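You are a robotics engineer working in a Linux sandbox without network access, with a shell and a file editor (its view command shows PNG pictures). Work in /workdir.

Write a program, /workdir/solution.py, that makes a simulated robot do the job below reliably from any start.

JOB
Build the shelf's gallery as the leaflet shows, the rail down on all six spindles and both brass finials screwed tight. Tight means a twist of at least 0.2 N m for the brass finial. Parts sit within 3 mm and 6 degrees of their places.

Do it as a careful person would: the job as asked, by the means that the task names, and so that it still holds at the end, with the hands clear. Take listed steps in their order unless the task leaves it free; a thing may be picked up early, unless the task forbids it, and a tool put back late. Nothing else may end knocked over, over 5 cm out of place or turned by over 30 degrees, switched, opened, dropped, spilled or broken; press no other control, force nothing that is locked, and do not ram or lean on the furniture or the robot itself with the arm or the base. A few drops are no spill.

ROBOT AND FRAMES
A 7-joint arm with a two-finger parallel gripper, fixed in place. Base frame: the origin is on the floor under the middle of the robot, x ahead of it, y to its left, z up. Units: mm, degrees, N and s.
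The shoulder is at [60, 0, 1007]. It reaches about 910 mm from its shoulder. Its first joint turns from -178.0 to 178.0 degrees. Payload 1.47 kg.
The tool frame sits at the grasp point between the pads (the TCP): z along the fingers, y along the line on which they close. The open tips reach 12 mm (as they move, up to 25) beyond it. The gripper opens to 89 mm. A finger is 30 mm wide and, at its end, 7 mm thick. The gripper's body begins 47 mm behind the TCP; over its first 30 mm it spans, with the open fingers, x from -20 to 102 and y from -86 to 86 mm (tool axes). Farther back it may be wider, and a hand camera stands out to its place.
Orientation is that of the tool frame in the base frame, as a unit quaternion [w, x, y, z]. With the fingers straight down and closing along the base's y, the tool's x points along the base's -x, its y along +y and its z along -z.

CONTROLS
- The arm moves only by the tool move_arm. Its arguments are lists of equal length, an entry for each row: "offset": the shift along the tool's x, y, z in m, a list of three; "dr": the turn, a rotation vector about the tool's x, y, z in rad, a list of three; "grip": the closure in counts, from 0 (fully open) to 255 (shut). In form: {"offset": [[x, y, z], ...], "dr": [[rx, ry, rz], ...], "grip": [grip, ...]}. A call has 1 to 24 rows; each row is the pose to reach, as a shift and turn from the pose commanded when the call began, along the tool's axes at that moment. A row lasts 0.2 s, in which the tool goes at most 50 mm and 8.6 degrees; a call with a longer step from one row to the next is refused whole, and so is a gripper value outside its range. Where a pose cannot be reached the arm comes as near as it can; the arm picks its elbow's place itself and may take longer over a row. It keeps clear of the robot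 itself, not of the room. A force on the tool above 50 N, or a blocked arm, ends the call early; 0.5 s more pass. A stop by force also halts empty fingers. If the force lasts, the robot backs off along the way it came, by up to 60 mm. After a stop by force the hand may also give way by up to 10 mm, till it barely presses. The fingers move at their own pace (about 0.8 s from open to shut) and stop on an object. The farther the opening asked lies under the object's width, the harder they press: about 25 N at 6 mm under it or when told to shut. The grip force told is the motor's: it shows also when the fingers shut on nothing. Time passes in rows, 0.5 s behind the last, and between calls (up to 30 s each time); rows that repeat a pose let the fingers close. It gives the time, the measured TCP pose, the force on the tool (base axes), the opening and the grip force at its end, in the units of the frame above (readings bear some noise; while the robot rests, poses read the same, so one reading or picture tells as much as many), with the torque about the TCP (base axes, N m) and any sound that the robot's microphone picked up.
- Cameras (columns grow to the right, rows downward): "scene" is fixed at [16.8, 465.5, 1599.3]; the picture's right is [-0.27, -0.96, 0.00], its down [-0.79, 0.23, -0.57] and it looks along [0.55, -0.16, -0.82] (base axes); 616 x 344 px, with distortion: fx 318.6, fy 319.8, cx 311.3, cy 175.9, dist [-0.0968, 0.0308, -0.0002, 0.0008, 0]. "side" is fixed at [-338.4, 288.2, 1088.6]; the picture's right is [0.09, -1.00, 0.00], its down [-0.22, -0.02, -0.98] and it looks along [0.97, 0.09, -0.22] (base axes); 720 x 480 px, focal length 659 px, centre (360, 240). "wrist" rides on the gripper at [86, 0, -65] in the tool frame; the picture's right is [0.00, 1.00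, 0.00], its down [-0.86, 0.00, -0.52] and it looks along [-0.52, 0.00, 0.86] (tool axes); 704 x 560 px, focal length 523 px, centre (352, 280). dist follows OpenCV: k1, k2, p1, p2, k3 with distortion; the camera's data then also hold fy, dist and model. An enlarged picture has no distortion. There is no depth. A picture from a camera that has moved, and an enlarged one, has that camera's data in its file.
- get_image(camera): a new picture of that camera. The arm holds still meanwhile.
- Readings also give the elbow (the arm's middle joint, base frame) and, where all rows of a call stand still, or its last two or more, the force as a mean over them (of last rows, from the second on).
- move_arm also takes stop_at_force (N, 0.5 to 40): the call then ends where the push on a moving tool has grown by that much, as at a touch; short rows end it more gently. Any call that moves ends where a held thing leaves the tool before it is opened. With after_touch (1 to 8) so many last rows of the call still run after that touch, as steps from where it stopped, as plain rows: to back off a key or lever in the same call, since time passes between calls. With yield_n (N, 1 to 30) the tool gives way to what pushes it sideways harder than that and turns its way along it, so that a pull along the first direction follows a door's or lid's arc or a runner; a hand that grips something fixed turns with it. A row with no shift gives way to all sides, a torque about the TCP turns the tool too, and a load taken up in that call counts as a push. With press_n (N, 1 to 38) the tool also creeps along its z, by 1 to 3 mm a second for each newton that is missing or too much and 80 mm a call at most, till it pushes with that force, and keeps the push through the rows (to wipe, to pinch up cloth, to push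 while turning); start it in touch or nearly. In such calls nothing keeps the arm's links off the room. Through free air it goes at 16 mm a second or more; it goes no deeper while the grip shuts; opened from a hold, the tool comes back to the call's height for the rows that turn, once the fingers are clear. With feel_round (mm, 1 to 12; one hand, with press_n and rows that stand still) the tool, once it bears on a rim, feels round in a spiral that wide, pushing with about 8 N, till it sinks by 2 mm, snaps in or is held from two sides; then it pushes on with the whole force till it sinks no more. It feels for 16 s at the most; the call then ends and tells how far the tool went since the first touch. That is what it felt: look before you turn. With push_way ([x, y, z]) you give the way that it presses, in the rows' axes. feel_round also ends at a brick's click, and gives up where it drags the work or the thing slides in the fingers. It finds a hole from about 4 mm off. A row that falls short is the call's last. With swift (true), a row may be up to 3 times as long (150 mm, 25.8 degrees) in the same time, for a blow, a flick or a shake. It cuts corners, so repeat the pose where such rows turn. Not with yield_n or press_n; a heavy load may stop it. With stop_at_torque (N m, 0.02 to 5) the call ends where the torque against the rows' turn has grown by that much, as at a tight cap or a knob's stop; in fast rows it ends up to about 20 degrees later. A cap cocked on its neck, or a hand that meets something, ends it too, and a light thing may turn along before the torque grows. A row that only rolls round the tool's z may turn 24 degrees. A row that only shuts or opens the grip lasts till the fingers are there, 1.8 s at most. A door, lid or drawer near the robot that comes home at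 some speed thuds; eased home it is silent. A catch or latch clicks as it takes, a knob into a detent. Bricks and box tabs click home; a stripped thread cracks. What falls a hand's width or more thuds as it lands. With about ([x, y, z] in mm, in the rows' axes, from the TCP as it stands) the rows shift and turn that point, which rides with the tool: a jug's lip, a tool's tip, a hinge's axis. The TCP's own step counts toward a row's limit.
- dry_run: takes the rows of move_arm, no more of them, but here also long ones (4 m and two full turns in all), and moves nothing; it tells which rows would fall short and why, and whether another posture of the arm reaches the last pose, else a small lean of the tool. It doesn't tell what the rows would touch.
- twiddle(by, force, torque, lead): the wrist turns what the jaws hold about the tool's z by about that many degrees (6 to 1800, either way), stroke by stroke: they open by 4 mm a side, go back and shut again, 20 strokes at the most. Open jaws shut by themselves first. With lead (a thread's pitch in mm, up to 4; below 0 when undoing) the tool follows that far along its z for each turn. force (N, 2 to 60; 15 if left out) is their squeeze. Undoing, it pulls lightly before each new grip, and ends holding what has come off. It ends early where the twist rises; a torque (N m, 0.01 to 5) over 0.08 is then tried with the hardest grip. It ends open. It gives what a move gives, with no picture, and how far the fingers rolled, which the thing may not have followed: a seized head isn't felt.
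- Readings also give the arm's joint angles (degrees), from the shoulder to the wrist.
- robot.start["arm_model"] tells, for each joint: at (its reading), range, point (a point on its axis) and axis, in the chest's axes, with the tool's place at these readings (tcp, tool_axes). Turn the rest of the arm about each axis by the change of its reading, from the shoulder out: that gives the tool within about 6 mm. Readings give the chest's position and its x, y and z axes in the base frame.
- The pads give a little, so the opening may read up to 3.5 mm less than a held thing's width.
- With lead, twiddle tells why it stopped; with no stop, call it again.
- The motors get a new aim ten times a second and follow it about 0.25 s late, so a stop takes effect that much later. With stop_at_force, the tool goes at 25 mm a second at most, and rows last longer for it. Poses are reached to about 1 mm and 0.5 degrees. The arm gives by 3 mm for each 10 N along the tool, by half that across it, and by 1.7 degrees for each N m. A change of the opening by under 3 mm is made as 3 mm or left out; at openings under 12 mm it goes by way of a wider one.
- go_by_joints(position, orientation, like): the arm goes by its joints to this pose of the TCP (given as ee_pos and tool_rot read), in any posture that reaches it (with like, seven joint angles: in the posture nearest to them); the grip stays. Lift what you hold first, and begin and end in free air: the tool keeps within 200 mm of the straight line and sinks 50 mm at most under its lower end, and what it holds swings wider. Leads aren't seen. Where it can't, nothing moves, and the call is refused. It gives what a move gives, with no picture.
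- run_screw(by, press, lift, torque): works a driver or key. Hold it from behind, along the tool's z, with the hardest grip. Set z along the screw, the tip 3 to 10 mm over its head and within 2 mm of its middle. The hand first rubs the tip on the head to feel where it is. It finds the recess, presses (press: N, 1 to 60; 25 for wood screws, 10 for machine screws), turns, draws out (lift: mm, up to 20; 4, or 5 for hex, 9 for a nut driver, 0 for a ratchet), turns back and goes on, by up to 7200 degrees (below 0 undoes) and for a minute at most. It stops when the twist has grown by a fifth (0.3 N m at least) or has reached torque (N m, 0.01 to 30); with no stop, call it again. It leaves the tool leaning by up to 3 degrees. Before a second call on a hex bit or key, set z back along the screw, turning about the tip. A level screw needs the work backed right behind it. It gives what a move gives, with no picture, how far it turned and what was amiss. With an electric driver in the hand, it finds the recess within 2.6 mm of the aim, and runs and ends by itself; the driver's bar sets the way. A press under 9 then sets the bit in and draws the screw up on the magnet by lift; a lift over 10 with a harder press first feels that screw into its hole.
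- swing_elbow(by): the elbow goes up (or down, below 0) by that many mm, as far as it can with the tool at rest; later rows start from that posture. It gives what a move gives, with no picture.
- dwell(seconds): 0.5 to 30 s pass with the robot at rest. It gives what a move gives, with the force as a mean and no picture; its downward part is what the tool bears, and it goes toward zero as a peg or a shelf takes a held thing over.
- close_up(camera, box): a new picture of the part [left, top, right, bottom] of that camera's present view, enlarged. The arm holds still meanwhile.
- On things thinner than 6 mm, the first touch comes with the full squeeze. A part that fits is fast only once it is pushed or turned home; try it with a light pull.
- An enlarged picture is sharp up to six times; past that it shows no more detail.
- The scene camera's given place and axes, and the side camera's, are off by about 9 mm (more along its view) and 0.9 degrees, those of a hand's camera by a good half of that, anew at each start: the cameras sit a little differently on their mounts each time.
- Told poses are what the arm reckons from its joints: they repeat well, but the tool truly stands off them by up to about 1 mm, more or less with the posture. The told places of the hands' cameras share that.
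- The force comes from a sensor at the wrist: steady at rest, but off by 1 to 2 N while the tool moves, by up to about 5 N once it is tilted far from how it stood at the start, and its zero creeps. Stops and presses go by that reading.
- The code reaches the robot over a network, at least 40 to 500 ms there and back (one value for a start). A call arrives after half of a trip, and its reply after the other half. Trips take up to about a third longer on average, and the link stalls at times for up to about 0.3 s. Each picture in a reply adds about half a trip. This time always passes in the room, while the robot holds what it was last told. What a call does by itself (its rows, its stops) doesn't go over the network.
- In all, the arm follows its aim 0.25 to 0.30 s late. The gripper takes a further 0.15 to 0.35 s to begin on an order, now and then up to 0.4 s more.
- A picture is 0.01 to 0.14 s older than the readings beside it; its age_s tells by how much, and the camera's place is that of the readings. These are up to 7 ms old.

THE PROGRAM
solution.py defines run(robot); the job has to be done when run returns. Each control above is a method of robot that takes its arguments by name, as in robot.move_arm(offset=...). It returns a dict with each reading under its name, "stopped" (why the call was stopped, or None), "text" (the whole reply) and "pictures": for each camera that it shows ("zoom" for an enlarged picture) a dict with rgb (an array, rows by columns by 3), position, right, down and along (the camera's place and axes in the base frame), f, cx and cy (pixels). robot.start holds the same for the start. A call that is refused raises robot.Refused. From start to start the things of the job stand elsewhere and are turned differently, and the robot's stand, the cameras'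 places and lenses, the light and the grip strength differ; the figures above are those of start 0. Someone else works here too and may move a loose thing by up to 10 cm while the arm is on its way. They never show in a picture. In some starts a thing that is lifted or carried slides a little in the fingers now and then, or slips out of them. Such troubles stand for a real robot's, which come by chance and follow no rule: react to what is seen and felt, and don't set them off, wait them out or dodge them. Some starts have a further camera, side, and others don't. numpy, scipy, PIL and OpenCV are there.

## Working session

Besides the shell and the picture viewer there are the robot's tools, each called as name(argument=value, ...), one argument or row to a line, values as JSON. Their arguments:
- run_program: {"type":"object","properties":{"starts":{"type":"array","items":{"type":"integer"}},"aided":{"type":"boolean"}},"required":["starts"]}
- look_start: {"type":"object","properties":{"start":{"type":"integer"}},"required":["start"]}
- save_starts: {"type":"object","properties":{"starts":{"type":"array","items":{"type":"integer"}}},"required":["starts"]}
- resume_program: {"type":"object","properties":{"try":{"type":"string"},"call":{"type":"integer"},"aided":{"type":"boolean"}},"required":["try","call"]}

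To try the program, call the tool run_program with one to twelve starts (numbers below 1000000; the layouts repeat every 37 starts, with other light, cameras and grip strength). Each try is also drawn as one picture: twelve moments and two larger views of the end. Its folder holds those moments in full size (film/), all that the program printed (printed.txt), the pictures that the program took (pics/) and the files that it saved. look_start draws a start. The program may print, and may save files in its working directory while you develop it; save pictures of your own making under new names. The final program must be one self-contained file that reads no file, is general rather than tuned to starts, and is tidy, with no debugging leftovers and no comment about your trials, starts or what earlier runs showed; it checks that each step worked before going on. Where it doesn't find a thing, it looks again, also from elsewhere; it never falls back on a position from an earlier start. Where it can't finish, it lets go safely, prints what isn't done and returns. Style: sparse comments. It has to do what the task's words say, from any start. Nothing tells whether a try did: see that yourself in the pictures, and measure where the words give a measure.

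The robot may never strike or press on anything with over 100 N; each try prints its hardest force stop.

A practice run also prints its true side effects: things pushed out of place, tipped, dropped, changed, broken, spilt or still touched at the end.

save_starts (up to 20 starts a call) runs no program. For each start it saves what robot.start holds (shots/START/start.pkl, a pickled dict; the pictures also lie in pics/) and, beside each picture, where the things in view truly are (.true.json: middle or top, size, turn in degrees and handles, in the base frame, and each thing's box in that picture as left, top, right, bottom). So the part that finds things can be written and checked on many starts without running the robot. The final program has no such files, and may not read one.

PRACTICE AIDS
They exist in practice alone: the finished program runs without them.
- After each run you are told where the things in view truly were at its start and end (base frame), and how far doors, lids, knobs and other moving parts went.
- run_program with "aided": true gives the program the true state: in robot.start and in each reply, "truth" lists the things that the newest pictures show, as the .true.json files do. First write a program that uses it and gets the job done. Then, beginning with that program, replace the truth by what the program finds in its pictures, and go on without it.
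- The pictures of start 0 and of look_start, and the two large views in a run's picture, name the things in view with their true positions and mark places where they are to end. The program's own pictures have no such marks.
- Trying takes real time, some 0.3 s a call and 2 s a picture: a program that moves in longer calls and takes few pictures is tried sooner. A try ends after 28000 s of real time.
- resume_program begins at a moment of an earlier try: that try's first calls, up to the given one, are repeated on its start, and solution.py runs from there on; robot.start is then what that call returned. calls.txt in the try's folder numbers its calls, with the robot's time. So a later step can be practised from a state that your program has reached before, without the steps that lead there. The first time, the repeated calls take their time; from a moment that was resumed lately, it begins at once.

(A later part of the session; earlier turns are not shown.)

run_program(
  starts=[42,31,32,107,145,35,36,48,148,152,66,49],
  aided=true,
)

```text
start 42: the program ran to its end; ended at 1059 s after 411 calls; force stops 0; side effects: none; picture: runs/035_start42/film.png
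truly, at the start (base frame, mm): pine shelf board middle [471.0, 345.0, 791.0], turned -46.0 degrees; white gallery spindle middle [95.0, 512.0, 787.0], turned -54.0 degrees; green gallery spindle middle [136.0, 456.0, 787.0], turned -54.0 degrees; white gallery spindle middle [143.0, 548.0, 787.0], turned -54.0 degrees; gallery post middle [227.0, 582.0, 777.0], turned -143.0 degrees; white gallery spindle middle [603.0, 81.0, 787.0], turned -50.0 degrees; green gallery spindle middle [648.0, 28.0, 787.0], turned -50.0 degrees; white gallery spindle middle [648.0, 120.0, 787.0], turned -50.0 degrees; gallery post middle [839.0, 113.0, 768.0], turned 97.0 degrees; gallery rail middle [325.0, 253.0, 761.0], turned -62.0 degrees; brass finial middle [177.0, 653.0, 754.0], turned 137.0 degrees; brass finial middle [734.0, 127.0, 761.0], turned -118.0 degrees; spindle board middle [160.0, 516.0, 749.0], turned -54.0 degrees; rail board middle [372.0, 227.0, 748.0], turned -42.0 degrees
truly, at the end (base frame, mm): pine shelf board middle [469.0, 347.0, 791.0], turned -47.0 degrees; white gallery spindle middle [426.0, 341.0, 790.0], turned -96.0 degrees; green gallery spindle middle [390.0, 380.0, 790.0], turned -92.0 degrees; white gallery spindle middle [355.0, 417.0, 790.0], turned -58.0 degrees; gallery post middle [319.0, 455.0, 790.0], turned -160.0 degrees; white gallery spindle middle [533.0, 228.0, 790.0], turned -52.0 degrees; green gallery spindle middle [498.0, 266.0, 790.0], turned -19.0 degrees; white gallery spindle middle [462.0, 304.0, 790.0], turned -23.0 degrees; gallery post middle [568.0, 191.0, 790.0], turned 123.0 degrees; gallery rail middle [445.0, 323.0, 825.0], turned -47.0 degrees; brass finial middle [319.0, 455.0, 847.0], turned 43.0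 degrees; brass finial middle [569.0, 191.0, 847.0], turned -3.0 degrees; shelf leaflet middle [686.0, 442.0, 873.0], turned -40.0 degrees; baluster board middle [667.0, 90.0, 749.0], turned -50.0 degrees; rail board middle [372.0, 227.0, 748.0], turned -42.0 degrees
the gallery is built

start 31: the program ran to its end; ended at 1283 s after 502 calls; force stops 0; side effects: none; picture: runs/035_start31/film.png
truly, at the start (base frame, mm): pine shelf board middle [594.0, 398.0, 791.0], turned -47.0 degrees; white gallery spindle middle [282.0, 568.0, 787.0], turned -45.0 degrees; green gallery spindle middle [331.0, 518.0, 787.0], turned -45.0 degrees; white gallery spindle middle [325.0, 610.0, 787.0], turned -45.0 degrees; gallery post middle [200.0, 507.0, 768.0], turned -133.0 degrees; white gallery spindle middle [684.0, 77.0, 787.0], turned -39.0 degrees; green gallery spindle middle [739.0, 33.0, 787.0], turned -39.0 degrees; white gallery spindle middle [722.0, 124.0, 787.0], turned -39.0 degrees; gallery post middle [858.0, 183.0, 768.0], turned 141.0 degrees; gallery rail middle [368.0, 310.0, 752.0], turned -56.0 degrees; brass finial middle [434.0, 629.0, 761.0], turned -156.0 degrees; brass finial middle [778.0, 76.0, 761.0], turned -135.0 degrees; rail board middle [503.0, 249.0, 748.0], turned -42.0 degrees; baluster board middle [746.0, 98.0, 749.0], turned -39.0 degrees
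truly, at the end (base frame, mm): pine shelf board middle [592.0, 395.0, 791.0], turned -47.0 degrees; white gallery spindle middle [548.0, 390.0, 790.0], turned -78.0 degrees; green gallery spindle middle [513.0, 428.0, 790.0], turned -62.0 degrees; white gallery spindle middle [479.0, 467.0, 790.0], turned -48.0 degrees; gallery post middle [443.0, 505.0, 790.0], turned -144.0 degrees; white gallery spindle middle [584.0, 352.0, 790.0], turned -14.0 degrees; green gallery spindle middle [618.0, 314.0, 790.0], turned -13.0 degrees; white gallery spindle middle [653.0, 276.0, 790.0], turned -25.0 degrees; gallery post middle [688.0, 237.0, 790.0], turned 150.0 degrees; gallery rail middle [566.0, 372.0, 825.0], turned -48.0 degrees; brass finial middle [443.0, 505.0, 847.0], turned -136.0 degrees; brass finial middle [689.0, 237.0, 847.0], turned -16.0 degrees; spindle board middle [346.0, 582.0, 749.0], turned -45.0 degrees; rail board middle [503.0, 249.0, 748.0], turned -42.0 degrees; shelf leaflet middle [756.0, 608.0, 873.0], turned -51.0 degrees
looking again: it slipped out of the fingers
the gallery is built

start 32: the program ran to its end; ended at 880 s after 429 calls; force stops 0; side effects: none; picture: runs/035_start32/film.png
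truly, at the start (base frame, mm): pine shelf board middle [445.0, 284.0, 791.0], turned -44.0 degrees; white gallery spindle middle [97.0, 470.0, 787.0], turned -28.0 degrees; green gallery spindle middle [159.0, 436.0, 787.0], turned -28.0 degrees; white gallery spindle middle [126.0, 523.0, 787.0], turned -28.0 degrees; gallery post middle [230.0, 658.0, 768.0], turned 18.0 degrees; white gallery spindle middle [580.0, 36.0, 787.0], turned -45.0 degrees; green gallery spindle middle [629.0, -14.0, 787.0], turned -45.0 degrees; white gallery spindle middle [622.0, 78.0, 787.0], turned -45.0 degrees; gallery post middle [613.0, -98.0, 768.0], turned 95.0 degrees; gallery rail middle [415.0, 56.0, 761.0], turned -57.0 degrees; brass finial middle [62.0, 366.0, 752.0], turned 22.0 degrees; brass finial middle [751.0, 124.0, 752.0], turned 95.0 degrees; spindle board middle [154.0, 502.0, 749.0], turned -28.0 degrees; rail board middle [327.0, 172.0, 748.0], turned -51.0 degrees
truly, at the end (base frame, mm): pine shelf board middle [445.0, 284.0, 791.0], turned -44.0 degrees; white gallery spindle middle [327.0, 348.0, 790.0], turned -42.0 degrees; green gallery spindle middle [365.0, 313.0, 790.0], turned -59.0 degrees; white gallery spindle middle [403.0, 277.0, 790.0], turned -72.0 degrees; gallery post middle [290.0, 385.0, 790.0], turned -5.0 degrees; white gallery spindle middle [515.0, 169.0, 790.0], turned -29.0 degrees; green gallery spindle middle [478.0, 205.0, 790.0], turned -13.0 degrees; white gallery spindle middle [440.0, 241.0, 790.0], turned -29.0 degrees; gallery post middle [552.0, 133.0, 790.0], turned 130.0 degrees; gallery rail middle [434.0, 133.0, 752.0], turned -53.0 degrees; brass finial middle [62.0, 366.0, 752.0], turned 22.0 degrees;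 brass finial middle [751.0, 124.0, 752.0], turned 95.0 degrees; baluster board middle [643.0, 50.0, 749.0], turned -45.0 degrees; rail board middle [327.0, 172.0, 748.0], turned -51.0 degrees
looking again: the arm was stopped: the held thing left the tool; the commanded pose is now the measured one
looking again: the arm was stopped: fell short
looking again: no way to take the rail
looking again: no way to take the rail
looking again: no way to take the rail
looking again: no way to take the rail
looking again: no way to take the rail
not done: the rail is not down; finial 1 is not tight; finial 2 is not tight

start 107: the program ran to its end; ended at 1008 s after 381 calls; force stops 0; side effects: none; picture: runs/035_start107/film.png
truly, at the start (base frame, mm): pine shelf board middle [535.0, 313.0, 791.0], turned -59.0 degrees; white gallery spindle middle [199.0, 485.0, 787.0], turned -46.0 degrees; green gallery spindle middle [248.0, 435.0, 787.0], turned -46.0 degrees; white gallery spindle middle [242.0, 527.0, 787.0], turned -46.0 degrees; gallery post middle [403.0, 553.0, 768.0], turned 39.0 degrees; white gallery spindle middle [632.0, -6.0, 787.0], turned -49.0 degrees; green gallery spindle middle [679.0, -58.0, 787.0], turned -49.0 degrees; white gallery spindle middle [677.0, 34.0, 787.0], turned -49.0 degrees; gallery post middle [770.0, 130.0, 768.0], turned -27.0 degrees; gallery rail middle [389.0, 174.0, 763.0], turned -43.0 degrees; brass finial middle [134.0, 464.0, 754.0], turned -136.0 degrees; brass finial middle [631.0, -65.0, 761.0], turned -73.0 degrees; baluster board middle [697.0, 4.0, 749.0], turned -49.0 degrees; rail board middle [389.0, 174.0, 748.0], turned -43.0 degrees
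truly, at the end (base frame, mm): pine shelf board middle [533.0, 312.0, 791.0], turned -59.0 degrees; white gallery spindle middle [489.0, 317.0, 790.0], turned -90.0 degrees; green gallery spindle middle [463.0, 361.0, 790.0], turned -59.0 degrees; white gallery spindle middle [436.0, 406.0, 790.0], turned -60.0 degrees; gallery post middle [409.0, 450.0, 790.0], turned 23.0 degrees; white gallery spindle middle [569.0, 182.0, 790.0], turned -46.0 degrees; green gallery spindle middle [542.0, 227.0, 790.0], turned -16.0 degrees; white gallery spindle middle [516.0, 272.0, 790.0], turned -16.0 degrees; gallery post middle [595.0, 138.0, 790.0], turned -27.0 degrees; gallery rail middle [502.0, 294.0, 825.0], turned -59.0 degrees; brass finial middle [410.0, 450.0, 847.0], turned 5.0 degrees; brass finial middle [595.0, 137.0, 847.0], turned -6.0 degrees; baluster board middle [697.0, 5.0, 749.0], turned -49.0 degrees; rail board middle [389.0, 175.0, 748.0], turned -43.0 degrees; shelf leaflet middle [678.0, 525.0, 873.0], turned -51.0 degrees
the gallery is built

start 145: the program ran to its end; ended at 1363 s after 627 calls; force stops 0; side effects: none; picture: runs/035_start145/film.png
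truly, at the start (base frame, mm): pine shelf board middle [471.0, 455.0, 791.0], turned -44.0 degrees; white gallery spindle middle [127.0, 598.0, 787.0], turned -38.0 degrees; green gallery spindle middle [183.0, 555.0, 787.0], turned -38.0 degrees; white gallery spindle middle [164.0, 646.0, 787.0], turned -38.0 degrees; gallery post middle [163.0, 745.0, 768.0], turned -146.0 degrees; white gallery spindle middle [695.0, 233.0, 787.0], turned -52.0 degrees; green gallery spindle middle [738.0, 178.0, 787.0], turned -52.0 degrees; white gallery spindle middle [742.0, 270.0, 787.0], turned -52.0 degrees; gallery post middle [782.0, 197.0, 777.0], turned -4.0 degrees; gallery rail middle [413.0, 255.0, 761.0], turned 117.0 degrees; brass finial middle [290.0, 651.0, 761.0], turned -93.0 degrees; brass finial middle [654.0, 181.0, 752.0], turned -6.0 degrees; rail board middle [378.0, 279.0, 748.0], turned -46.0 degrees; spindle board middle [189.0, 620.0, 749.0], turned -38.0 degrees
truly, at the end (base frame, mm): pine shelf board middle [467.0, 454.0, 791.0], turned -46.0 degrees; white gallery spindle middle [424.0, 449.0, 790.0], turned -85.0 degrees; green gallery spindle middle [388.0, 487.0, 790.0], turned -53.0 degrees; white gallery spindle middle [352.0, 524.0, 790.0], turned -38.0 degrees; gallery post middle [316.0, 561.0, 790.0], turned -162.0 degrees; white gallery spindle middle [532.0, 336.0, 790.0], turned -40.0 degrees; green gallery spindle middle [496.0, 374.0, 790.0], turned -25.0 degrees; white gallery spindle middle [460.0, 411.0, 790.0], turned -24.0 degrees; gallery post middle [568.0, 299.0, 790.0], turned 6.0 degrees; gallery rail middle [442.0, 431.0, 825.0], turned 134.0 degrees; brass finial middle [22.0, 633.0, 752.0], turned 137.0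 degrees; brass finial middle [568.0, 299.0, 847.0], turned -3.0 degrees; spindle board middle [189.0, 620.0, 749.0], turned -38.0 degrees
looking again: a white spindle is missing
looking again: no clear way for the arm
looking again: no clear way for the arm
looking again: no clear way for the arm
looking again: no clear way for the arm
looking again: no clear way for the arm
looking again: no clear way for the arm
not done: finial 1 is not tight

start 35: the program ran to its end; ended at 1008 s after 357 calls; force stops 0; side effects: none; picture: runs/035_start35/film.png
truly, at the start (base frame, mm): pine shelf board middle [480.0, 347.0, 791.0], turned -45.0 degrees; white gallery spindle middle [92.0, 483.0, 787.0], turned -46.0 degrees; green gallery spindle middle [140.0, 433.0, 787.0], turned -46.0 degrees; white gallery spindle middle [135.0, 525.0, 787.0], turned -46.0 degrees; gallery post middle [250.0, 425.0, 768.0], turned 86.0 degrees; white gallery spindle middle [635.0, 40.0, 787.0], turned -37.0 degrees; green gallery spindle middle [691.0, -3.0, 787.0], turned -37.0 degrees; white gallery spindle middle [671.0, 87.0, 787.0], turned -37.0 degrees; gallery post middle [806.0, 98.0, 777.0], turned 15.0 degrees; gallery rail middle [399.0, 203.0, 763.0], turned -38.0 degrees; brass finial middle [175.0, 469.0, 761.0], turned -141.0 degrees; brass finial middle [711.0, 149.0, 761.0], turned 110.0 degrees; rail board middle [399.0, 203.0, 748.0], turned -38.0 degrees; spindle board middle [155.0, 496.0, 749.0], turned -46.0 degrees; shelf leaflet middle [722.0, 541.0, 873.0], turned -46.0 degrees
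truly, at the end (base frame, mm): pine shelf board middle [480.0, 347.0, 791.0], turned -45.0 degrees; white gallery spindle middle [437.0, 341.0, 790.0], turned -91.0 degrees; green gallery spindle middle [400.0, 378.0, 790.0], turned -76.0 degrees; white gallery spindle middle [363.0, 414.0, 790.0], turned -46.0 degrees; gallery post middle [326.0, 450.0, 790.0], turned 83.0 degrees; white gallery spindle middle [548.0, 231.0, 790.0], turned -24.0 degrees; green gallery spindle middle [511.0, 268.0, 790.0], turned -11.0 degrees; white gallery spindle middle [473.0, 304.0, 790.0], turned -17.0 degrees; gallery post middle [585.0, 195.0, 790.0], turned 45.0 degrees; gallery rail middle [455.0, 323.0, 825.0], turned -45.0 degrees; brass finial middle [326.0, 451.0, 847.0], turned -28.0 degrees; brass finial middle [584.0, 194.0, 847.0], turned -5.0 degrees; baluster board middle [696.0, 63.0, 749.0], turned -37.0 degrees; rail board middle [399.0, 203.0, 748.0], turned -38.0 degrees; shelf leaflet middle [722.0, 541.0, 873.0], turned -46.0 degrees
the gallery is built

start 36: the program ran to its end; ended at 1488 s after 615 calls; force stops 0; side effects: none; picture: runs/035_start36/film.png
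truly, at the start (base frame, mm): pine shelf board middle [474.0, 403.0, 791.0], turned -45.0 degrees; white gallery spindle middle [162.0, 594.0, 787.0], turned -45.0 degrees; green gallery spindle middle [212.0, 545.0, 787.0], turned -45.0 degrees; white gallery spindle middle [205.0, 636.0, 787.0], turned -45.0 degrees; gallery post middle [268.0, 641.0, 777.0], turned 68.0 degrees; white gallery spindle middle [615.0, 142.0, 787.0], turned -45.0 degrees; green gallery spindle middle [665.0, 92.0, 787.0], turned -45.0 degrees; white gallery spindle middle [658.0, 184.0, 787.0], turned -45.0 degrees; gallery post middle [779.0, 132.0, 768.0], turned 88.0 degrees; gallery rail middle [369.0, 208.0, 746.0], turned 138.0 degrees; brass finial middle [156.0, 541.0, 761.0], turned 35.0 degrees; brass finial middle [775.0, 195.0, 761.0], turned -21.0 degrees; rail board middle [368.0, 297.0, 748.0], turned -45.0 degrees; spindle board middle [226.0, 608.0, 749.0], turned -45.0 degrees
truly, at the end (base frame, mm): pine shelf board middle [494.0, 463.0, 791.0], turned -32.0 degrees; white gallery spindle middle [454.0, 447.0, 790.0], turned -75.0 degrees; green gallery spindle middle [410.0, 475.0, 790.0], turned -60.0 degrees; white gallery spindle middle [365.0, 502.0, 790.0], turned -30.0 degrees; gallery post middle [321.0, 529.0, 790.0], turned 52.0 degrees; white gallery spindle middle [498.0, 420.0, 790.0], turned -17.0 degrees; green gallery spindle middle [542.0, 392.0, 790.0], turned -17.0 degrees; white gallery spindle middle [586.0, 364.0, 790.0], turned -32.0 degrees; gallery post middle [630.0, 336.0, 790.0], turned 111.0 degrees; gallery rail middle [475.0, 434.0, 825.0], turned 148.0 degrees; brass finial middle [321.0, 530.0, 847.0], turned -29.0 degrees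; brass finial middle [630.0, 337.0, 847.0], turned 88.0 degrees; baluster board middle [679.0, 155.0, 749.0], turned -45.0 degrees; rail board middle [368.0, 297.0, 748.0], turned -45.0 degrees; shelf leaflet middle [678.0, 608.0, 873.0], turned -45.0 degrees
the gallery is built

start 48: the program ran to its end; ended at 1172 s after 397 calls; force stops 0; side effects: none; picture: runs/035_start48/film.png
truly, at the start (base frame, mm): pine shelf board middle [477.0, 398.0, 791.0], turned 137.0 degrees; white gallery spindle middle [150.0, 637.0, 787.0], turned -51.0 degrees; green gallery spindle middle [194.0, 583.0, 787.0], turned -51.0 degrees; white gallery spindle middle [196.0, 675.0, 787.0], turned -51.0 degrees; gallery post middle [268.0, 662.0, 777.0], turned 121.0 degrees; white gallery spindle middle [653.0, 135.0, 787.0], turned -39.0 degrees; green gallery spindle middle [708.0, 91.0, 787.0], turned -39.0 degrees; white gallery spindle middle [691.0, 181.0, 787.0], turned -39.0 degrees; gallery post middle [771.0, 129.0, 777.0], turned 133.0 degrees; gallery rail middle [253.0, 365.0, 763.0], turned 130.0 degrees; brass finial middle [105.0, 546.0, 752.0], turned -150.0 degrees; brass finial middle [740.0, 306.0, 752.0], turned -60.0 degrees; baluster board middle [715.0, 156.0, 749.0], turned -39.0 degrees; rail board middle [353.0, 313.0, 748.0], turned -37.0 degrees
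truly, at the end (base frame, mm): pine shelf board middle [472.0, 397.0, 791.0], turned 137.0 degrees; white gallery spindle middle [477.0, 441.0, 790.0], turned -80.0 degrees; green gallery spindle middle [439.0, 476.0, 790.0], turned -80.0 degrees; white gallery spindle middle [400.0, 511.0, 790.0], turned -65.0 degrees; gallery post middle [363.0, 547.0, 790.0], turned 107.0 degrees; white gallery spindle middle [515.0, 405.0, 790.0], turned -6.0 degrees; green gallery spindle middle [553.0, 370.0, 790.0], turned -21.0 degrees; white gallery spindle middle [591.0, 334.0, 790.0], turned -21.0 degrees; gallery post middle [630.0, 299.0, 790.0], turned 144.0 degrees; gallery rail middle [496.0, 422.0, 825.0], turned 137.0 degrees; brass finial middle [363.0, 547.0, 847.0], turned -40.0 degrees; brass finial middle [629.0, 298.0, 847.0], turned -83.0 degrees; rail board middle [353.0, 313.0, 748.0], turned -37.0 degrees; baluster board middle [715.0, 156.0, 749.0], turned -39.0 degrees; shelf leaflet middle [587.0, 676.0, 873.0], turned -28.0 degrees
looking again: a post is missing
the gallery is built

start 148: the program ran to its end; ended at 1050 s after 429 calls; force stops 0; side effects: none; picture: runs/035_start148/film.png
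truly, at the start (base frame, mm): pine shelf board middle [580.0, 386.0, 791.0], turned -45.0 degrees; white gallery spindle middle [268.0, 559.0, 787.0], turned -45.0 degrees; green gallery spindle middle [318.0, 509.0, 787.0], turned -45.0 degrees; white gallery spindle middle [311.0, 601.0, 787.0], turned -45.0 degrees; gallery post middle [310.0, 421.0, 768.0], turned 59.0 degrees; white gallery spindle middle [706.0, 105.0, 787.0], turned -55.0 degrees; green gallery spindle middle [746.0, 48.0, 787.0], turned -55.0 degrees; white gallery spindle middle [755.0, 139.0, 787.0], turned -55.0 degrees; gallery post middle [872.0, 215.0, 768.0], turned -155.0 degrees; gallery rail middle [506.0, 295.0, 746.0], turned -43.0 degrees; brass finial middle [374.0, 607.0, 761.0], turned -121.0 degrees; brass finial middle [792.0, 47.0, 761.0], turned 118.0 degrees; rail board middle [496.0, 235.0, 748.0], turned -45.0 degrees; spindle board middle [332.0, 573.0, 749.0], turned -45.0 degrees
truly, at the end (base frame, mm): pine shelf board middle [580.0, 383.0, 791.0], turned -45.0 degrees; white gallery spindle middle [537.0, 376.0, 790.0], turned -75.0 degrees; green gallery spindle middle [501.0, 413.0, 790.0], turned -59.0 degrees; white gallery spindle middle [463.0, 449.0, 790.0], turned -29.0 degrees; gallery post middle [427.0, 485.0, 790.0], turned 59.0 degrees; white gallery spindle middle [649.0, 267.0, 790.0], turned -40.0 degrees; green gallery spindle middle [611.0, 303.0, 790.0], turned -21.0 degrees; white gallery spindle middle [574.0, 340.0, 790.0], turned -40.0 degrees; gallery post middle [686.0, 231.0, 790.0], turned -125.0 degrees; gallery rail middle [555.0, 358.0, 825.0], turned -45.0 degrees; brass finial middle [426.0, 486.0, 847.0], turned 113.0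 degrees; brass finial middle [685.0, 230.0, 847.0], turned -87.0 degrees; spindle board middle [332.0, 573.0, 749.0], turned -45.0 degrees; rail board middle [498.0, 237.0, 748.0], turned -44.0 degrees; shelf leaflet middle [717.0, 560.0, 873.0], turned -45.0 degrees
the gallery is built

start 152: the program ran to its end; ended at 999 s after 396 calls; force stops 0; side effects: none; picture: runs/035_start152/film.png
truly, at the start (base frame, mm): pine shelf board middle [549.0, 353.0, 791.0], turned -43.0 degrees; white gallery spindle middle [187.0, 532.0, 787.0], turned -51.0 degrees; green gallery spindle middle [232.0, 478.0, 787.0], turned -51.0 degrees; white gallery spindle middle [234.0, 570.0, 787.0], turned -51.0 degrees; gallery post middle [276.0, 397.0, 768.0], turned 49.0 degrees; white gallery spindle middle [691.0, -26.0, 787.0], turned -12.0 degrees; green gallery spindle middle [760.0, -40.0, 787.0], turned -12.0 degrees; white gallery spindle middle [704.0, 33.0, 787.0], turned -12.0 degrees; gallery post middle [792.0, 2.0, 777.0], turned -111.0 degrees; gallery rail middle [485.0, 257.0, 751.0], turned 132.0 degrees; brass finial middle [355.0, 660.0, 752.0], turned 22.0 degrees; brass finial middle [706.0, 127.0, 761.0], turned -120.0 degrees; rail board middle [438.0, 226.0, 748.0], turned -45.0 degrees; baluster board middle [737.0, 21.0, 749.0], turned -12.0 degrees
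truly, at the end (base frame, mm): pine shelf board middle [547.0, 349.0, 791.0], turned -43.0 degrees; white gallery spindle middle [505.0, 341.0, 790.0], turned -95.0 degrees; green gallery spindle middle [467.0, 376.0, 790.0], turned -88.0 degrees; white gallery spindle middle [429.0, 413.0, 790.0], turned -50.0 degrees; gallery post middle [391.0, 448.0, 790.0], turned 25.0 degrees; white gallery spindle middle [542.0, 305.0, 790.0], turned 17.0 degrees; green gallery spindle middle [579.0, 269.0, 790.0], turned 17.0 degrees; white gallery spindle middle [617.0, 234.0, 790.0], turned 3.0 degrees; gallery post middle [655.0, 197.0, 790.0], turned -82.0 degrees; gallery rail middle [523.0, 324.0, 825.0], turned 136.0 degrees; brass finial middle [391.0, 448.0, 847.0], turned 37.0 degrees; brass finial middle [655.0, 198.0, 847.0], turned -5.0 degrees; spindle board middle [252.0, 540.0, 749.0], turned -50.0 degrees; rail board middle [438.0, 226.0, 748.0], turned -45.0 degrees
the gallery is built

start 66: the program ran to its end; ended at 1419 s after 471 calls; force stops 0; side effects: none; picture: runs/035_start66/film.png
truly, at the start (base frame, mm): pine shelf board middle [468.0, 321.0, 791.0], turned -43.0 degrees; white gallery spindle middle [225.0, 558.0, 787.0], turned -43.0 degrees; green gallery spindle middle [276.0, 510.0, 787.0], turned -43.0 degrees; white gallery spindle middle [266.0, 602.0, 787.0], turned -43.0 degrees; gallery post middle [228.0, 512.0, 777.0], turned 52.0 degrees; white gallery spindle middle [615.0, 71.0, 787.0], turned -45.0 degrees; green gallery spindle middle [665.0, 21.0, 787.0], turned -45.0 degrees; white gallery spindle middle [658.0, 113.0, 787.0], turned -45.0 degrees; gallery post middle [749.0, 193.0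, 768.0], turned -134.0 degrees; gallery rail middle [378.0, 134.0, 746.0], turned -47.0 degrees; brass finial middle [222.0, 643.0, 752.0], turned 163.0 degrees; brass finial middle [638.0, -53.0, 752.0], turned -104.0 degrees; baluster board middle [679.0, 85.0, 749.0], turned -45.0 degrees; rail board middle [359.0, 234.0, 748.0], turned -47.0 degrees
truly, at the end (base frame, mm): pine shelf board middle [464.0, 319.0, 791.0], turned -45.0 degrees; white gallery spindle middle [347.0, 386.0, 790.0], turned -42.0 degrees; green gallery spindle middle [384.0, 350.0, 790.0], turned -59.0 degrees; white gallery spindle middle [421.0, 313.0, 790.0], turned -72.0 degrees; gallery post middle [310.0, 422.0, 790.0], turned 38.0 degrees; white gallery spindle middle [458.0, 276.0, 790.0], turned -15.0 degrees; green gallery spindle middle [495.0, 240.0, 790.0], turned -15.0 degrees; white gallery spindle middle [532.0, 204.0, 790.0], turned -45.0 degrees; gallery post middle [568.0, 167.0, 790.0], turned -113.0 degrees; gallery rail middle [440.0, 295.0, 825.0], turned -45.0 degrees; brass finial middle [310.0, 422.0, 847.0], turned 53.0 degrees; brass finial middle [569.0, 167.0, 847.0], turned -2.0 degrees; spindle board middle [288.0, 574.0, 749.0], turned -43.0 degrees; rail board middle [359.0, 234.0, 748.0], turned -47.0 degrees; shelf leaflet middle [698.0, 490.0, 873.0], turned -52.0 degrees
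looking again: the white spindle is not where it was
the gallery is built

start 49: the program ran to its end; ended at 1382 s after 603 calls; force stops 0; side effects: none; picture: runs/035_start49/film.png
truly, at the start (base frame, mm): pine shelf board middle [530.0, 322.0, 791.0], turned -46.0 degrees; white gallery spindle middle [198.0, 488.0, 787.0], turned -45.0 degrees; green gallery spindle middle [247.0, 439.0, 787.0], turned -45.0 degrees; white gallery spindle middle [240.0, 530.0, 787.0], turned -45.0 degrees; gallery post middle [217.0, 615.0, 751.0], turned -135.0 degrees; white gallery spindle middle [654.0, 31.0, 787.0], turned -43.0 degrees; green gallery spindle middle [705.0, -17.0, 787.0], turned -43.0 degrees; white gallery spindle middle [695.0, 74.0, 787.0], turned -43.0 degrees; gallery post middle [592.0, 51.0, 768.0], turned 154.0 degrees; gallery rail middle [378.0, 150.0, 751.0], turned 136.0 degrees; brass finial middle [357.0, 604.0, 752.0], turned -7.0 degrees; brass finial middle [856.0, 45.0, 752.0], turned -58.0 degrees; spindle board middle [261.0, 502.0, 749.0], turned -45.0 degrees; rail board middle [445.0, 169.0, 748.0], turned -41.0 degrees
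truly, at the end (base frame, mm): pine shelf board middle [530.0, 321.0, 791.0], turned -46.0 degrees; white gallery spindle middle [487.0, 315.0, 790.0], turned -76.0 degrees; green gallery spindle middle [451.0, 353.0, 790.0], turned -61.0 degrees; white gallery spindle middle [415.0, 390.0, 790.0], turned -47.0 degrees; gallery post middle [380.0, 429.0, 790.0], turned 156.0 degrees; white gallery spindle middle [523.0, 278.0, 790.0], turned -16.0 degrees; green gallery spindle middle [558.0, 241.0, 790.0], turned -16.0 degrees; white gallery spindle middle [595.0, 203.0, 790.0], turned -30.0 degrees; gallery post middle [630.0, 165.0, 790.0], turned 172.0 degrees; gallery rail middle [506.0, 297.0, 825.0], turned -46.0 degrees; brass finial middle [379.0, 428.0, 847.0], turned 11.0 degrees; brass finial middle [631.0, 165.0, 847.0], turned -46.0 degrees; rail board middle [449.0, 173.0, 748.0], turned -43.0 degrees; shelf leaflet middle [774.0, 439.0, 873.0], turned -41.0 degrees; baluster board middle [717.0, 47.0, 749.0], turned -43.0 degrees
looking again: the fingers did not close on it
looking again: the fingers did not close on it
looking again: the fingers did not close on it
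looking again: the fingers did not close on it
the gallery is built
```

```bash
cd /workdir && ls && wc -l src/* && ./sm 035
```

```text
__pycache__
build.sh
ed.py
exp
lg
mont.py
pics
resume.py
runs
shots
sm
solution.py
src
start0
tr.py
v
   162 src/a_base.py
   282 src/b_vision.py
    59 src/c_kinds.py
   100 src/d_space.py
   248 src/e_arm.py
   353 src/f_find.py
   296 src/g_scene.py
   217 src/h_plan.py
   407 src/i_job.py
  2124 total
== 035_start107 END calls 381 pics 101 real 1316 cpu 89 rods:1 press:4 feel:0 restage:3 astray:0 high:124
299:the gallery is built|
== 035_start145 END calls 594 pics 159 real 1661 cpu 297 rods:1 press:1 feel:0 restage:8 astray:0 high:124
143:a white spindle is missing|245:no clear way for the arm|327:no clear way for the arm|373:no clear way for the arm|413:no clear way for the arm|455:no clear way for the arm|501:no clear way for the arm|510:not done: finial 1 is not tight|
== 035_start148 END calls 429 pics 116 real 1459 cpu 123 rods:4 press:7 feel:0 restage:3 astray:0 high:124
338:the gallery is built|
== 035_start152 END calls 396 pics 108 real 1384 cpu 117 rods:1 press:6 feel:0 restage:2 astray:0 high:149
301:the gallery is built|
== 035_start31 END calls 498 pics 135 real 1729 cpu 179 rods:1 press:9 feel:0 restage:4 astray:0 high:149
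235:it slipped out of the fingers|367:the gallery is built|
== 035_start32 END calls 425 pics 153 real 994 cpu 171 rods:0 press:0 feel:0 restage:0 astray:0 high:124
192:the arm was stopped: the held thing left the tool|197:the arm was stopped: fell short|212:no way to take the rail|227:no way to take the rail|242:no way to take the rail|257:no way to take the rail|272:no way to take the rail|274:not done: the rail is not down; finial 1 is not tight; finial 2 is not tight|
== 035_start35 END calls 357 pics 95 real 1332 cpu 85 rods:1 press:5 feel:0 restage:2 astray:0 high:124
278:the gallery is built|
== 035_start36 END calls 615 pics 174 real 1878 cpu 232 rods:1 press:4 feel:1 restage:3 astray:1 high:149
434:the gallery is built|
== 035_start42 END calls 407 pics 103 real 1382 cpu 90 rods:1 press:10 feel:1 restage:3 astray:0 high:211
326:the gallery is built|
== 035_start48 END calls 397 pics 107 real 1640 cpu 169 rods:1 press:3 feel:1 restage:3 astray:0 high:124
143:a post is missing|313:the gallery is built|
== 035_start49 END calls 598 pics 182 real 1722 cpu 201 rods:1 press:9 feel:1 restage:2 astray:0 high:150
16:the fingers did not close on it|206:the fingers did not close on it|228:the fingers did not close on it|253:the fingers did not close on it|413:the gallery is built|
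== 035_start66 END calls 471 pics 134 real 1901 cpu 229 rods:1 press:4 feel:0 restage:2 astray:1 high:149
158:the white spindle is not where it was|339:the gallery is built|
```

```bash
cd /workdir && cat src/i_job.py
```

```text
class Hand:
    """Takes, carries and sets down things; a kind of None stands for the rail."""

    def __init__(self, planner):
        self.planner, self.scene, self.arm, self.space = planner, planner.scene, planner.arm, planner.space
        self.kind = self.hold = None
        self.width = Arm.FULL

    def carrying(self, kind, hold):
        self.kind, self.hold = kind, hold
        self.arm.load = None if hold is None else apply(hold, kind.points if kind else box_edges(RAIL, 15))

    def hover(self, grasp):
        self.arm.open_to(grasp.opening)
        self.arm.travel(shifted(grasp.tool, HOVER * way_up(grasp.tool)))
        return self.arm.look()

    def reach_down(self, tool):
        arm, up = self.arm, way_up(tool)
        arm.go(shifted(tool, ((arm.aim[:3, 3] - tool[:3, 3]) @ up) * up))
        if arm.touch(tool):
            if (arm.aim[:3, 3] - tool[:3, 3]) @ up > 2.5:
                raise Trouble('the fingers met something')
            arm.go(shifted(arm.aim, up))

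    def close_on(self, tool, grasp, kind):
        """Comes down to a thing, shuts the fingers, checks that it is between them and lifts it."""
        arm = self.arm
        self.width = grasp.width
        self.planner.failed.append(tool)
        self.reach_down(tool)
        arm.open_to(0)
        if not min(grasp.width, 24) - 6 < arm.opening < grasp.width + 2:
            arm.open_to(max(grasp.opening, arm.opening + 7))
            raise Trouble('the fingers did not close on it')
        self.planner.failed.pop()
        self.carrying(kind, inv(arm.pose) @ tool @ grasp.hold)
        start = arm.aim
        arm.follow([shifted(start, d * UP) for d in (3, 6, 9, 13, 20, 30, 42, HOVER)])
        self.check_hold()

    def take(self, part, grasp):
        view = self.hover(grasp)
        shift = np.zeros(3)
        if view.sees(apply(part.pose, part.kind.points)).mean() > 0.5:
            seen, share = fit_part([view], part, (2.5, 1.2, 0.6), (1, 1, 1, 2, 2), self.space)
            shift = seen.centre - part.centre
            if share < 0.4 or norm(shift) > 3.5:
                raise Trouble('the %s has moved' % part.kind.name)
        self.close_on(shifted(grasp.tool, shift), grasp, part.kind)
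        self.scene.parts.remove(part)
        self.scene.furnish()

    def take_rail(self, grasp):
        scene = self.scene
        seen, share = fit(lambda x: nudged(scene.rail, x), (0.01, 1, 0.3, 0.3, 0.1, 0.3), [self.hover(grasp)],
                          lambda view, T: visible(view, T, rail_contour(view, T), self.space, ['rail']), (2.5, 1.2, 0.6))
        if share < 0.4 or gap(seen, scene.rail)[0] > 3.5:
            raise Trouble('the rail has moved')
        self.close_on(seen @ inv(grasp.hold), grasp, None)
        scene.rail = None
        scene.furnish()

    def holds(self):
        return self.hold is not None and self.arm.opening > min(self.width, 24) - 8

    def check_hold(self):
        if not self.holds():
            raise Trouble('it slipped out of the fingers')

    def let_go(self, rise=HOVER):
        arm = self.arm
        arm.open_to(max(self.width, arm.opening - 7) + 7)
        self.carrying(None, None)
        arm.go(shifted(arm.aim, rise * way_up(arm.aim)), 15)

    def measure_hold(self, view):
        """Finds how the thing sits in the fingers; returns whether it has slid."""
        self.check_hold()
        hold, share = fit_held(view, self.kind, self.hold) if self.kind else fit_held_rail(view, self.hold)
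        if share < 0.4:
            raise Trouble('it does not show in the fingers')
        slide, twist = gap(self.hold, hold)
        self.carrying(self.kind, hold)
        return slide > 4 or twist > 6

    def carry(self, targets, rise):
        """Brings what is held over the best of the targets, and returns that one."""
        _, target = self.planner.setting(self.hold, targets, self.width, (), rise, self.kind is not None)
        if target is None:
            raise Trouble('no way to set it down')
        hover = shifted(target @ inv(self.hold), rise * UP)
        if self.kind is None and self.space.load_clearance(apply(hover, self.arm.load)) < 14:
            hover = shifted(hover, max(0, self.scene.shelf[2, 3] + ROD.head + 15 - target[2, 3] - rise) * UP)
        self.arm.travel(hover)
        self.check_hold()
        return target

    def line_up(self, place, rise):
        """Holds the thing over its place on the shelf, and returns the tool's pose that puts it there."""
        arm, scene = self.arm, self.scene
        for _ in range(4):
            targets = [(0, place)] if self.kind else self.planner.either_end([(0, place)], arm.aim @ self.hold)
            target = self.carry(targets, rise)
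            view, before = arm.look(), scene.shelf
            astray = self.measure_hold(view)
            if not scene.track_shelf([view]):
                hover = arm.aim
                if not scene.track_shelf(scene.close_views(place[None, :3, 3], 260, list(self.space.solids))):
                    raise Trouble('the shelf is not where it was')
                arm.travel(hover)
            place, target = (scene.shelf @ inv(before) @ T for T in (place, target))
            if not astray:
                return target @ inv(self.hold)
        raise Trouble('it keeps sliding in the fingers')

    def height_over(self, tool):
        return self.arm.pose[2, 3] - tool[2, 3]

    def move_to_height(self, tool, height, force, gently=9):
        """Goes straight up or down to that height over a pose; returns whether it met something."""
        met = self.arm.touch(shifted(self.arm.aim, (tool[2, 3] + height - self.arm.aim[2, 3]) * UP), force, gently)
        self.check_hold()
        return met

    def land(self, targets, measure=True):
        """Lowers what is held onto the best of the targets, till it touches."""
        arm = self.arm
        target = self.carry(targets, 30)
        if measure and self.measure_hold(arm.look()):
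            target = self.carry(targets, 30)
        tool = target @ inv(self.hold)
        arm.go(shifted(tool, 28 * UP))
        self.move_to_height(tool, -8, 2.5, 13)
        return self.height_over(tool)

    def set_down(self, targets, measure=True):
        self.land(targets, measure)
        part = Part(self.kind, self.arm.pose @ self.hold)
        self.let_go()
        self.scene.parts.append(part)
        self.scene.furnish()
        return part

    def lay_rail(self, targets):
        """Sets the rail down; if it leans, the upper finger tips it over."""
        arm = self.arm
        self.land(targets)
        if angle(arm.aim[:3, 2], -UP) > 20:
            arm.open_to(self.width + 3.2)
            self.carrying(None, None)
            arm.touch(shifted(arm.aim, -14 * unit(flat(arm.aim[:3, 2]))), 6, 14)
        self.let_go()

    def put_away(self):
        """Sets down whatever is held, just as it is held, and takes the hand clear."""
        arm = self.arm
        if self.holds():
            rise = self.space.table + 110 - arm.lowest(arm.aim)
            if rise < 1 or not arm.touch(shifted(arm.aim, rise * UP), 4, 3):
                T = arm.aim @ self.hold
                foot = (arm.load @ arm.aim[2, :3]).min() + arm.aim[2, 3] - T[2, 3]
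                try:
                    spots = [(cost, pose(T[:3, :3], P - foot * UP)) for cost, P in self.planner.spots(T[:3, 3])]
                    self.land(spots if self.kind else self.planner.beds(T), False)
                except Trouble:
                    if self.holds():
                        arm.touch(shifted(arm.aim, (self.space.table - 5 - arm.lowest(arm.aim)) * UP), 2.5)
        if arm.counts == arm.counts_for(0):
            arm.open_to(max(self.width, arm.opening) + 7)
        self.carrying(None, None)
        if arm.lowest(arm.aim) < self.space.table + 130:
            arm.touch(shifted(arm.aim, HOVER * way_up(arm.aim)), 8, 2)


class Job:
    """The steps of the leaflet, each checked, and tried again after a fresh look if it fails."""
    TIGHT, PATIENCE = 0.3, 20

    def __init__(self, robot):
        self.space = Space(740)
        self.arm = Arm(robot, self.space)
        self.scene = Scene(self.arm)
        self.planner = Planner(self.scene)
        self.hand = Hand(self.planner)
        self.rail_ready = False
        self.tight, self.tried = set(), []

    def choose(self, kinds):
        """The loose part to do next; last come those that gave trouble, and those at the table's edge, which may be marks on the floor."""
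        parts = [part for part in self.scene.parts if part.kind in kinds]
        if not parts:
            raise Trouble('a %s is missing' % kinds[0].name)
        part = min(parts, key=lambda p: (sum(norm(p.centre - P) < 20 for P in self.tried), p.kind is POST,
                                         norm(p.centre - self.arm.pose[:3, 3]) - 20 * min(within(self.scene.top, p.centre), 50)))
        self.tried.append(part.centre)
        return part

    def nearest(self, slots, part):
        return min(slots, key=lambda k: norm(self.scene.slot(k)[:3, 3] - part.centre))

    def restage(self, part, step):
        """Sets a part down where it is easier to take: on its foot if that can be done, or else lying."""
        kind, spots = part.kind, self.planner.spots(part.centre, [part])
        cost, grasp, targets = math.inf, None, []
        if not kind.pegged:
            targets = [(cost + abs(tilt) / 2, resting(kind, tilt, P)) for cost, P in spots for tilt in (0, 10, -10)]
            cost, grasp = self.planner.grasp(part, targets, SLIGHT_PITCHES)
        if cost > 125 + 40 * step:
            lying = [(cost, resting(kind, tilt, P)) for cost, P in spots[:2] for tilt in (76, -76, 104, -104)]
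            _, other = self.planner.grasp(part, lying, PITCHES, skews=(0, 30, -30, 50, -50, 90))
            if other:
                grasp, targets = other, lying
        if grasp is None:
            raise Trouble('no way to take the %s' % kind.name)
        self.hand.take(part, grasp)
        return self.hand.set_down(targets, grasp.width == 2 * kind.radius)

    def fetch(self, part, place, rise, pitches, pads=PADS):
        """Takes a part in a grasp that can bring it to its place."""
        for step in range(5):
            part = self.scene.inspect(part)
            _, grasp = self.planner.grasp(part, [(0, place)], pitches, rise, pads=pads)
            if grasp:
                return self.hand.take(part, grasp)
            part = self.restage(part, step)
        raise Trouble('the %s cannot be taken the right way' % part.kind.name)

    def seat_next(self):
        """Puts a spindle in its hole or a post on its rod."""
        arm, scene, hand = self.arm, self.scene, self.hand
        free = [k for k in range(len(ROW)) if k not in scene.seated]
        part = self.choose([ROW[k] for k in free])
        k = self.nearest([k for k in free if ROW[k] is part.kind], part)
        entry = ROD.head if part.kind is POST else PEGS[-1][0] - part.kind.head
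        self.fetch(part, scene.place_of(k), entry + 25, SLIGHT_PITCHES)
        for attempt in range(4):
            tool = hand.line_up(scene.place_of(k), entry + 22)
            arm.go(shifted(tool, (entry + 20) * UP))
            if hand.move_to_height(tool, entry - 5, 3) or attempt:
                arm.press(**({'feel_round': 4} if attempt else {}))
            if hand.height_over(tool) < entry - 4:
                hand.move_to_height(tool, -6, 5)
            if hand.height_over(tool) < 2:
                break
            hand.move_to_height(tool, entry + 22, 15, 2)
        else:
            raise Trouble('the %s does not go in' % part.kind.name)
        hand.let_go(75)
        scene.seated.add(k)
        scene.furnish()
        points = apply(scene.place_of(k), part.kind.points[::15])
        if not scene.is_seated([arm.look()], k) and not scene.is_seated(scene.close_views(points, 220, [('seated', k)]), k):
            raise Trouble('the %s does not stand in its place' % part.kind.name)

    def handle_rail(self):
        """Gets the rail to lie ready and, once the row stands, puts it on."""
        scene, planner = self.scene, self.planner
        if len(scene.seated) == len(ROW):
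            scene.check_gallery()
            if len(scene.seated) < len(ROW) or scene.railed:
                return scene.survey()
        scene.inspect_rail()
        _, grasp = planner.rail_grasp(planner.either_end([(0, scene.rail_place())], scene.rail), 8)
        self.rail_ready = grasp is not None
        if grasp is None:
            beds = planner.beds(scene.rail)
            _, grasp = planner.rail_grasp(beds, 4)
            if grasp is None:
                self.rail_ready = True
                raise Trouble('no way to take the rail')
            self.hand.take_rail(grasp)
            self.hand.lay_rail(beds)
            scene.survey()
        elif len(scene.seated) == len(ROW):
            self.hand.take_rail(grasp)
            self.mount_rail()

    def mount_rail(self):
        """Lowers the rail over the rods, which it hides; each miss tells which end is off and narrows the search."""
        arm, scene, hand = self.arm, self.scene, self.hand
        entry = ROD.head - RAIL_LEVEL
        place, search = hand.line_up(scene.rail_place(), entry + 15) @ hand.hold, RodSearch()
        for _ in range(14):
            tool = slid(place, search.guess()) @ inv(hand.hold)
            arm.go(shifted(tool, (entry + 12) * UP))
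            torque = arm.torque
            blocked = hand.move_to_height(tool, entry - 5, 4)
            tipping = (arm.torque - torque) @ place[:3, 1]
            search.learn(inv(place) @ arm.pose @ hand.hold, [blocked or tipping > 0.12, blocked or tipping < -0.12])
            if not blocked and abs(tipping) <= 0.12:
                hand.move_to_height(tool, -3, 8, 14)
            if hand.height_over(tool) < 2:
                break
            hand.move_to_height(tool, entry + 15, 15, 2)
            if hand.measure_hold(arm.look()):
                place = hand.line_up(scene.rail_place(), entry + 15) @ hand.hold
        else:
            raise Trouble('the rail does not go down')
        hand.let_go()
        scene.railed = True
        scene.furnish()
        scene.check_gallery()
        if not scene.railed:
            raise Trouble('the rail is not down')

    def cap_next(self):
        """Sets a finial on a rod so that its thread catches, and screws it down."""
        arm, scene, hand = self.arm, self.scene, self.hand
        part = self.choose([FINIAL])
        k = self.nearest({0, 7} - scene.capped, part)
        entry = ROD.head - RAIL_LEVEL - np.ptp(RAIL[:, 2])
        self.fetch(part, scene.finial_place(k), HOVER, [0], PADS[:2])
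        for attempt in range(5):
            tool = hand.line_up(scene.finial_place(k), entry + 22)
            arm.go(shifted(tool, (entry + 20) * UP))
            hand.move_to_height(tool, 2, 3, 12)
            arm.press(**({'feel_round': 3} if attempt % 2 else {}))
            if hand.move_to_height(tool, entry + 22, 2.5, 30) and hand.height_over(tool) < entry:
                break
        else:
            raise Trouble('the finial does not catch its thread')
        hand.carrying(None, None)
        scene.capped.add(k)
        scene.furnish()
        self.screw(k)

    def resume_screwing(self, k):
        scene, hand, width = self.scene, self.hand, 2 * FINIAL.radius
        views = scene.check_gallery()
        if k in scene.capped:
            hold, place = holding(FINIAL, 0), shifted(scene.finial_place(k), scene.finial_height(views, k) * UP)
            _, target = self.planner.setting(hold, [(0, place)], width + 7, [('finial', k)])
            if target is None:
                raise Trouble('no way to reach the finial')
            hand.hover(Grasp(target @ inv(hold), width + 14, hold, width))
            hand.width = width
            hand.reach_down(target @ inv(hold))
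            self.screw(k)

    def screw(self, k):
        arm, scene = self.arm, self.scene
        for _ in range(4):
            arm.twiddle(1080, force=15, torque=self.TIGHT, lead=1)
            if arm.stopped:
                break
        slipped = re.search(r'at about ([\d.]+) N m', arm.stopped)
        twist = float(slipped[1]) if slipped else self.TIGHT * ('torque asked' in arm.stopped)
        self.hand.let_go()
        views = scene.close_views(apply(scene.finial_place(k), FINIAL.points[::15]), 200, [('finial', k), ('rod', k)])
        scene.track_shelf(views)
        height = scene.finial_height(views, k)
        if twist < 0.23 or height is None or height > 1.5:
            raise Trouble('the finial is not tight')
        self.tight.add(k)

    def undone(self):
        scene = self.scene
        return ([ROW[k].name + ' %d is not in its place' % (k + 1) for k in range(len(ROW)) if k not in scene.seated]
                + ['the rail is not down'] * (not scene.railed)
                + ['finial %d is not tight' % (i + 1) for i, k in enumerate((0, 7)) if k not in self.tight & scene.capped])

    def step(self):
        scene = self.scene
        if not scene.railed and (not self.rail_ready or len(scene.seated) == len(ROW)):
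            self.handle_rail()
        elif not scene.railed:
            self.seat_next()
        elif scene.capped - self.tight:
            self.resume_screwing(min(scene.capped - self.tight))
        else:
            self.cap_next()

    def run(self):
        scene, troubles, stale = self.scene, 0, False
        for _ in range(80):
            try:
                if stale:
                    self.hand.put_away()
                if scene.top is None:
                    scene.begin()
                elif stale:
                    scene.survey()
                if (stale or not scene.seated) and scene.lacks():
                    scene.survey(wide=True)
                stale = False
                self.tight &= scene.capped
                if not self.undone():
                    break
                self.step()
            except (Trouble, self.arm.robot.Refused) as trouble:
                print('looking again:', trouble)
                troubles, stale = troubles + 1, True
                if troubles > self.PATIENCE:
                    break
        try:
            self.hand.put_away()
            self.arm.rise(250)
        except (Trouble, self.arm.robot.Refused) as trouble:
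            print('could not draw back:', trouble)
        print('not done: ' + '; '.join(self.undone()) if self.undone() else 'the gallery is built')


def run(robot):
    Job(robot).run()
```

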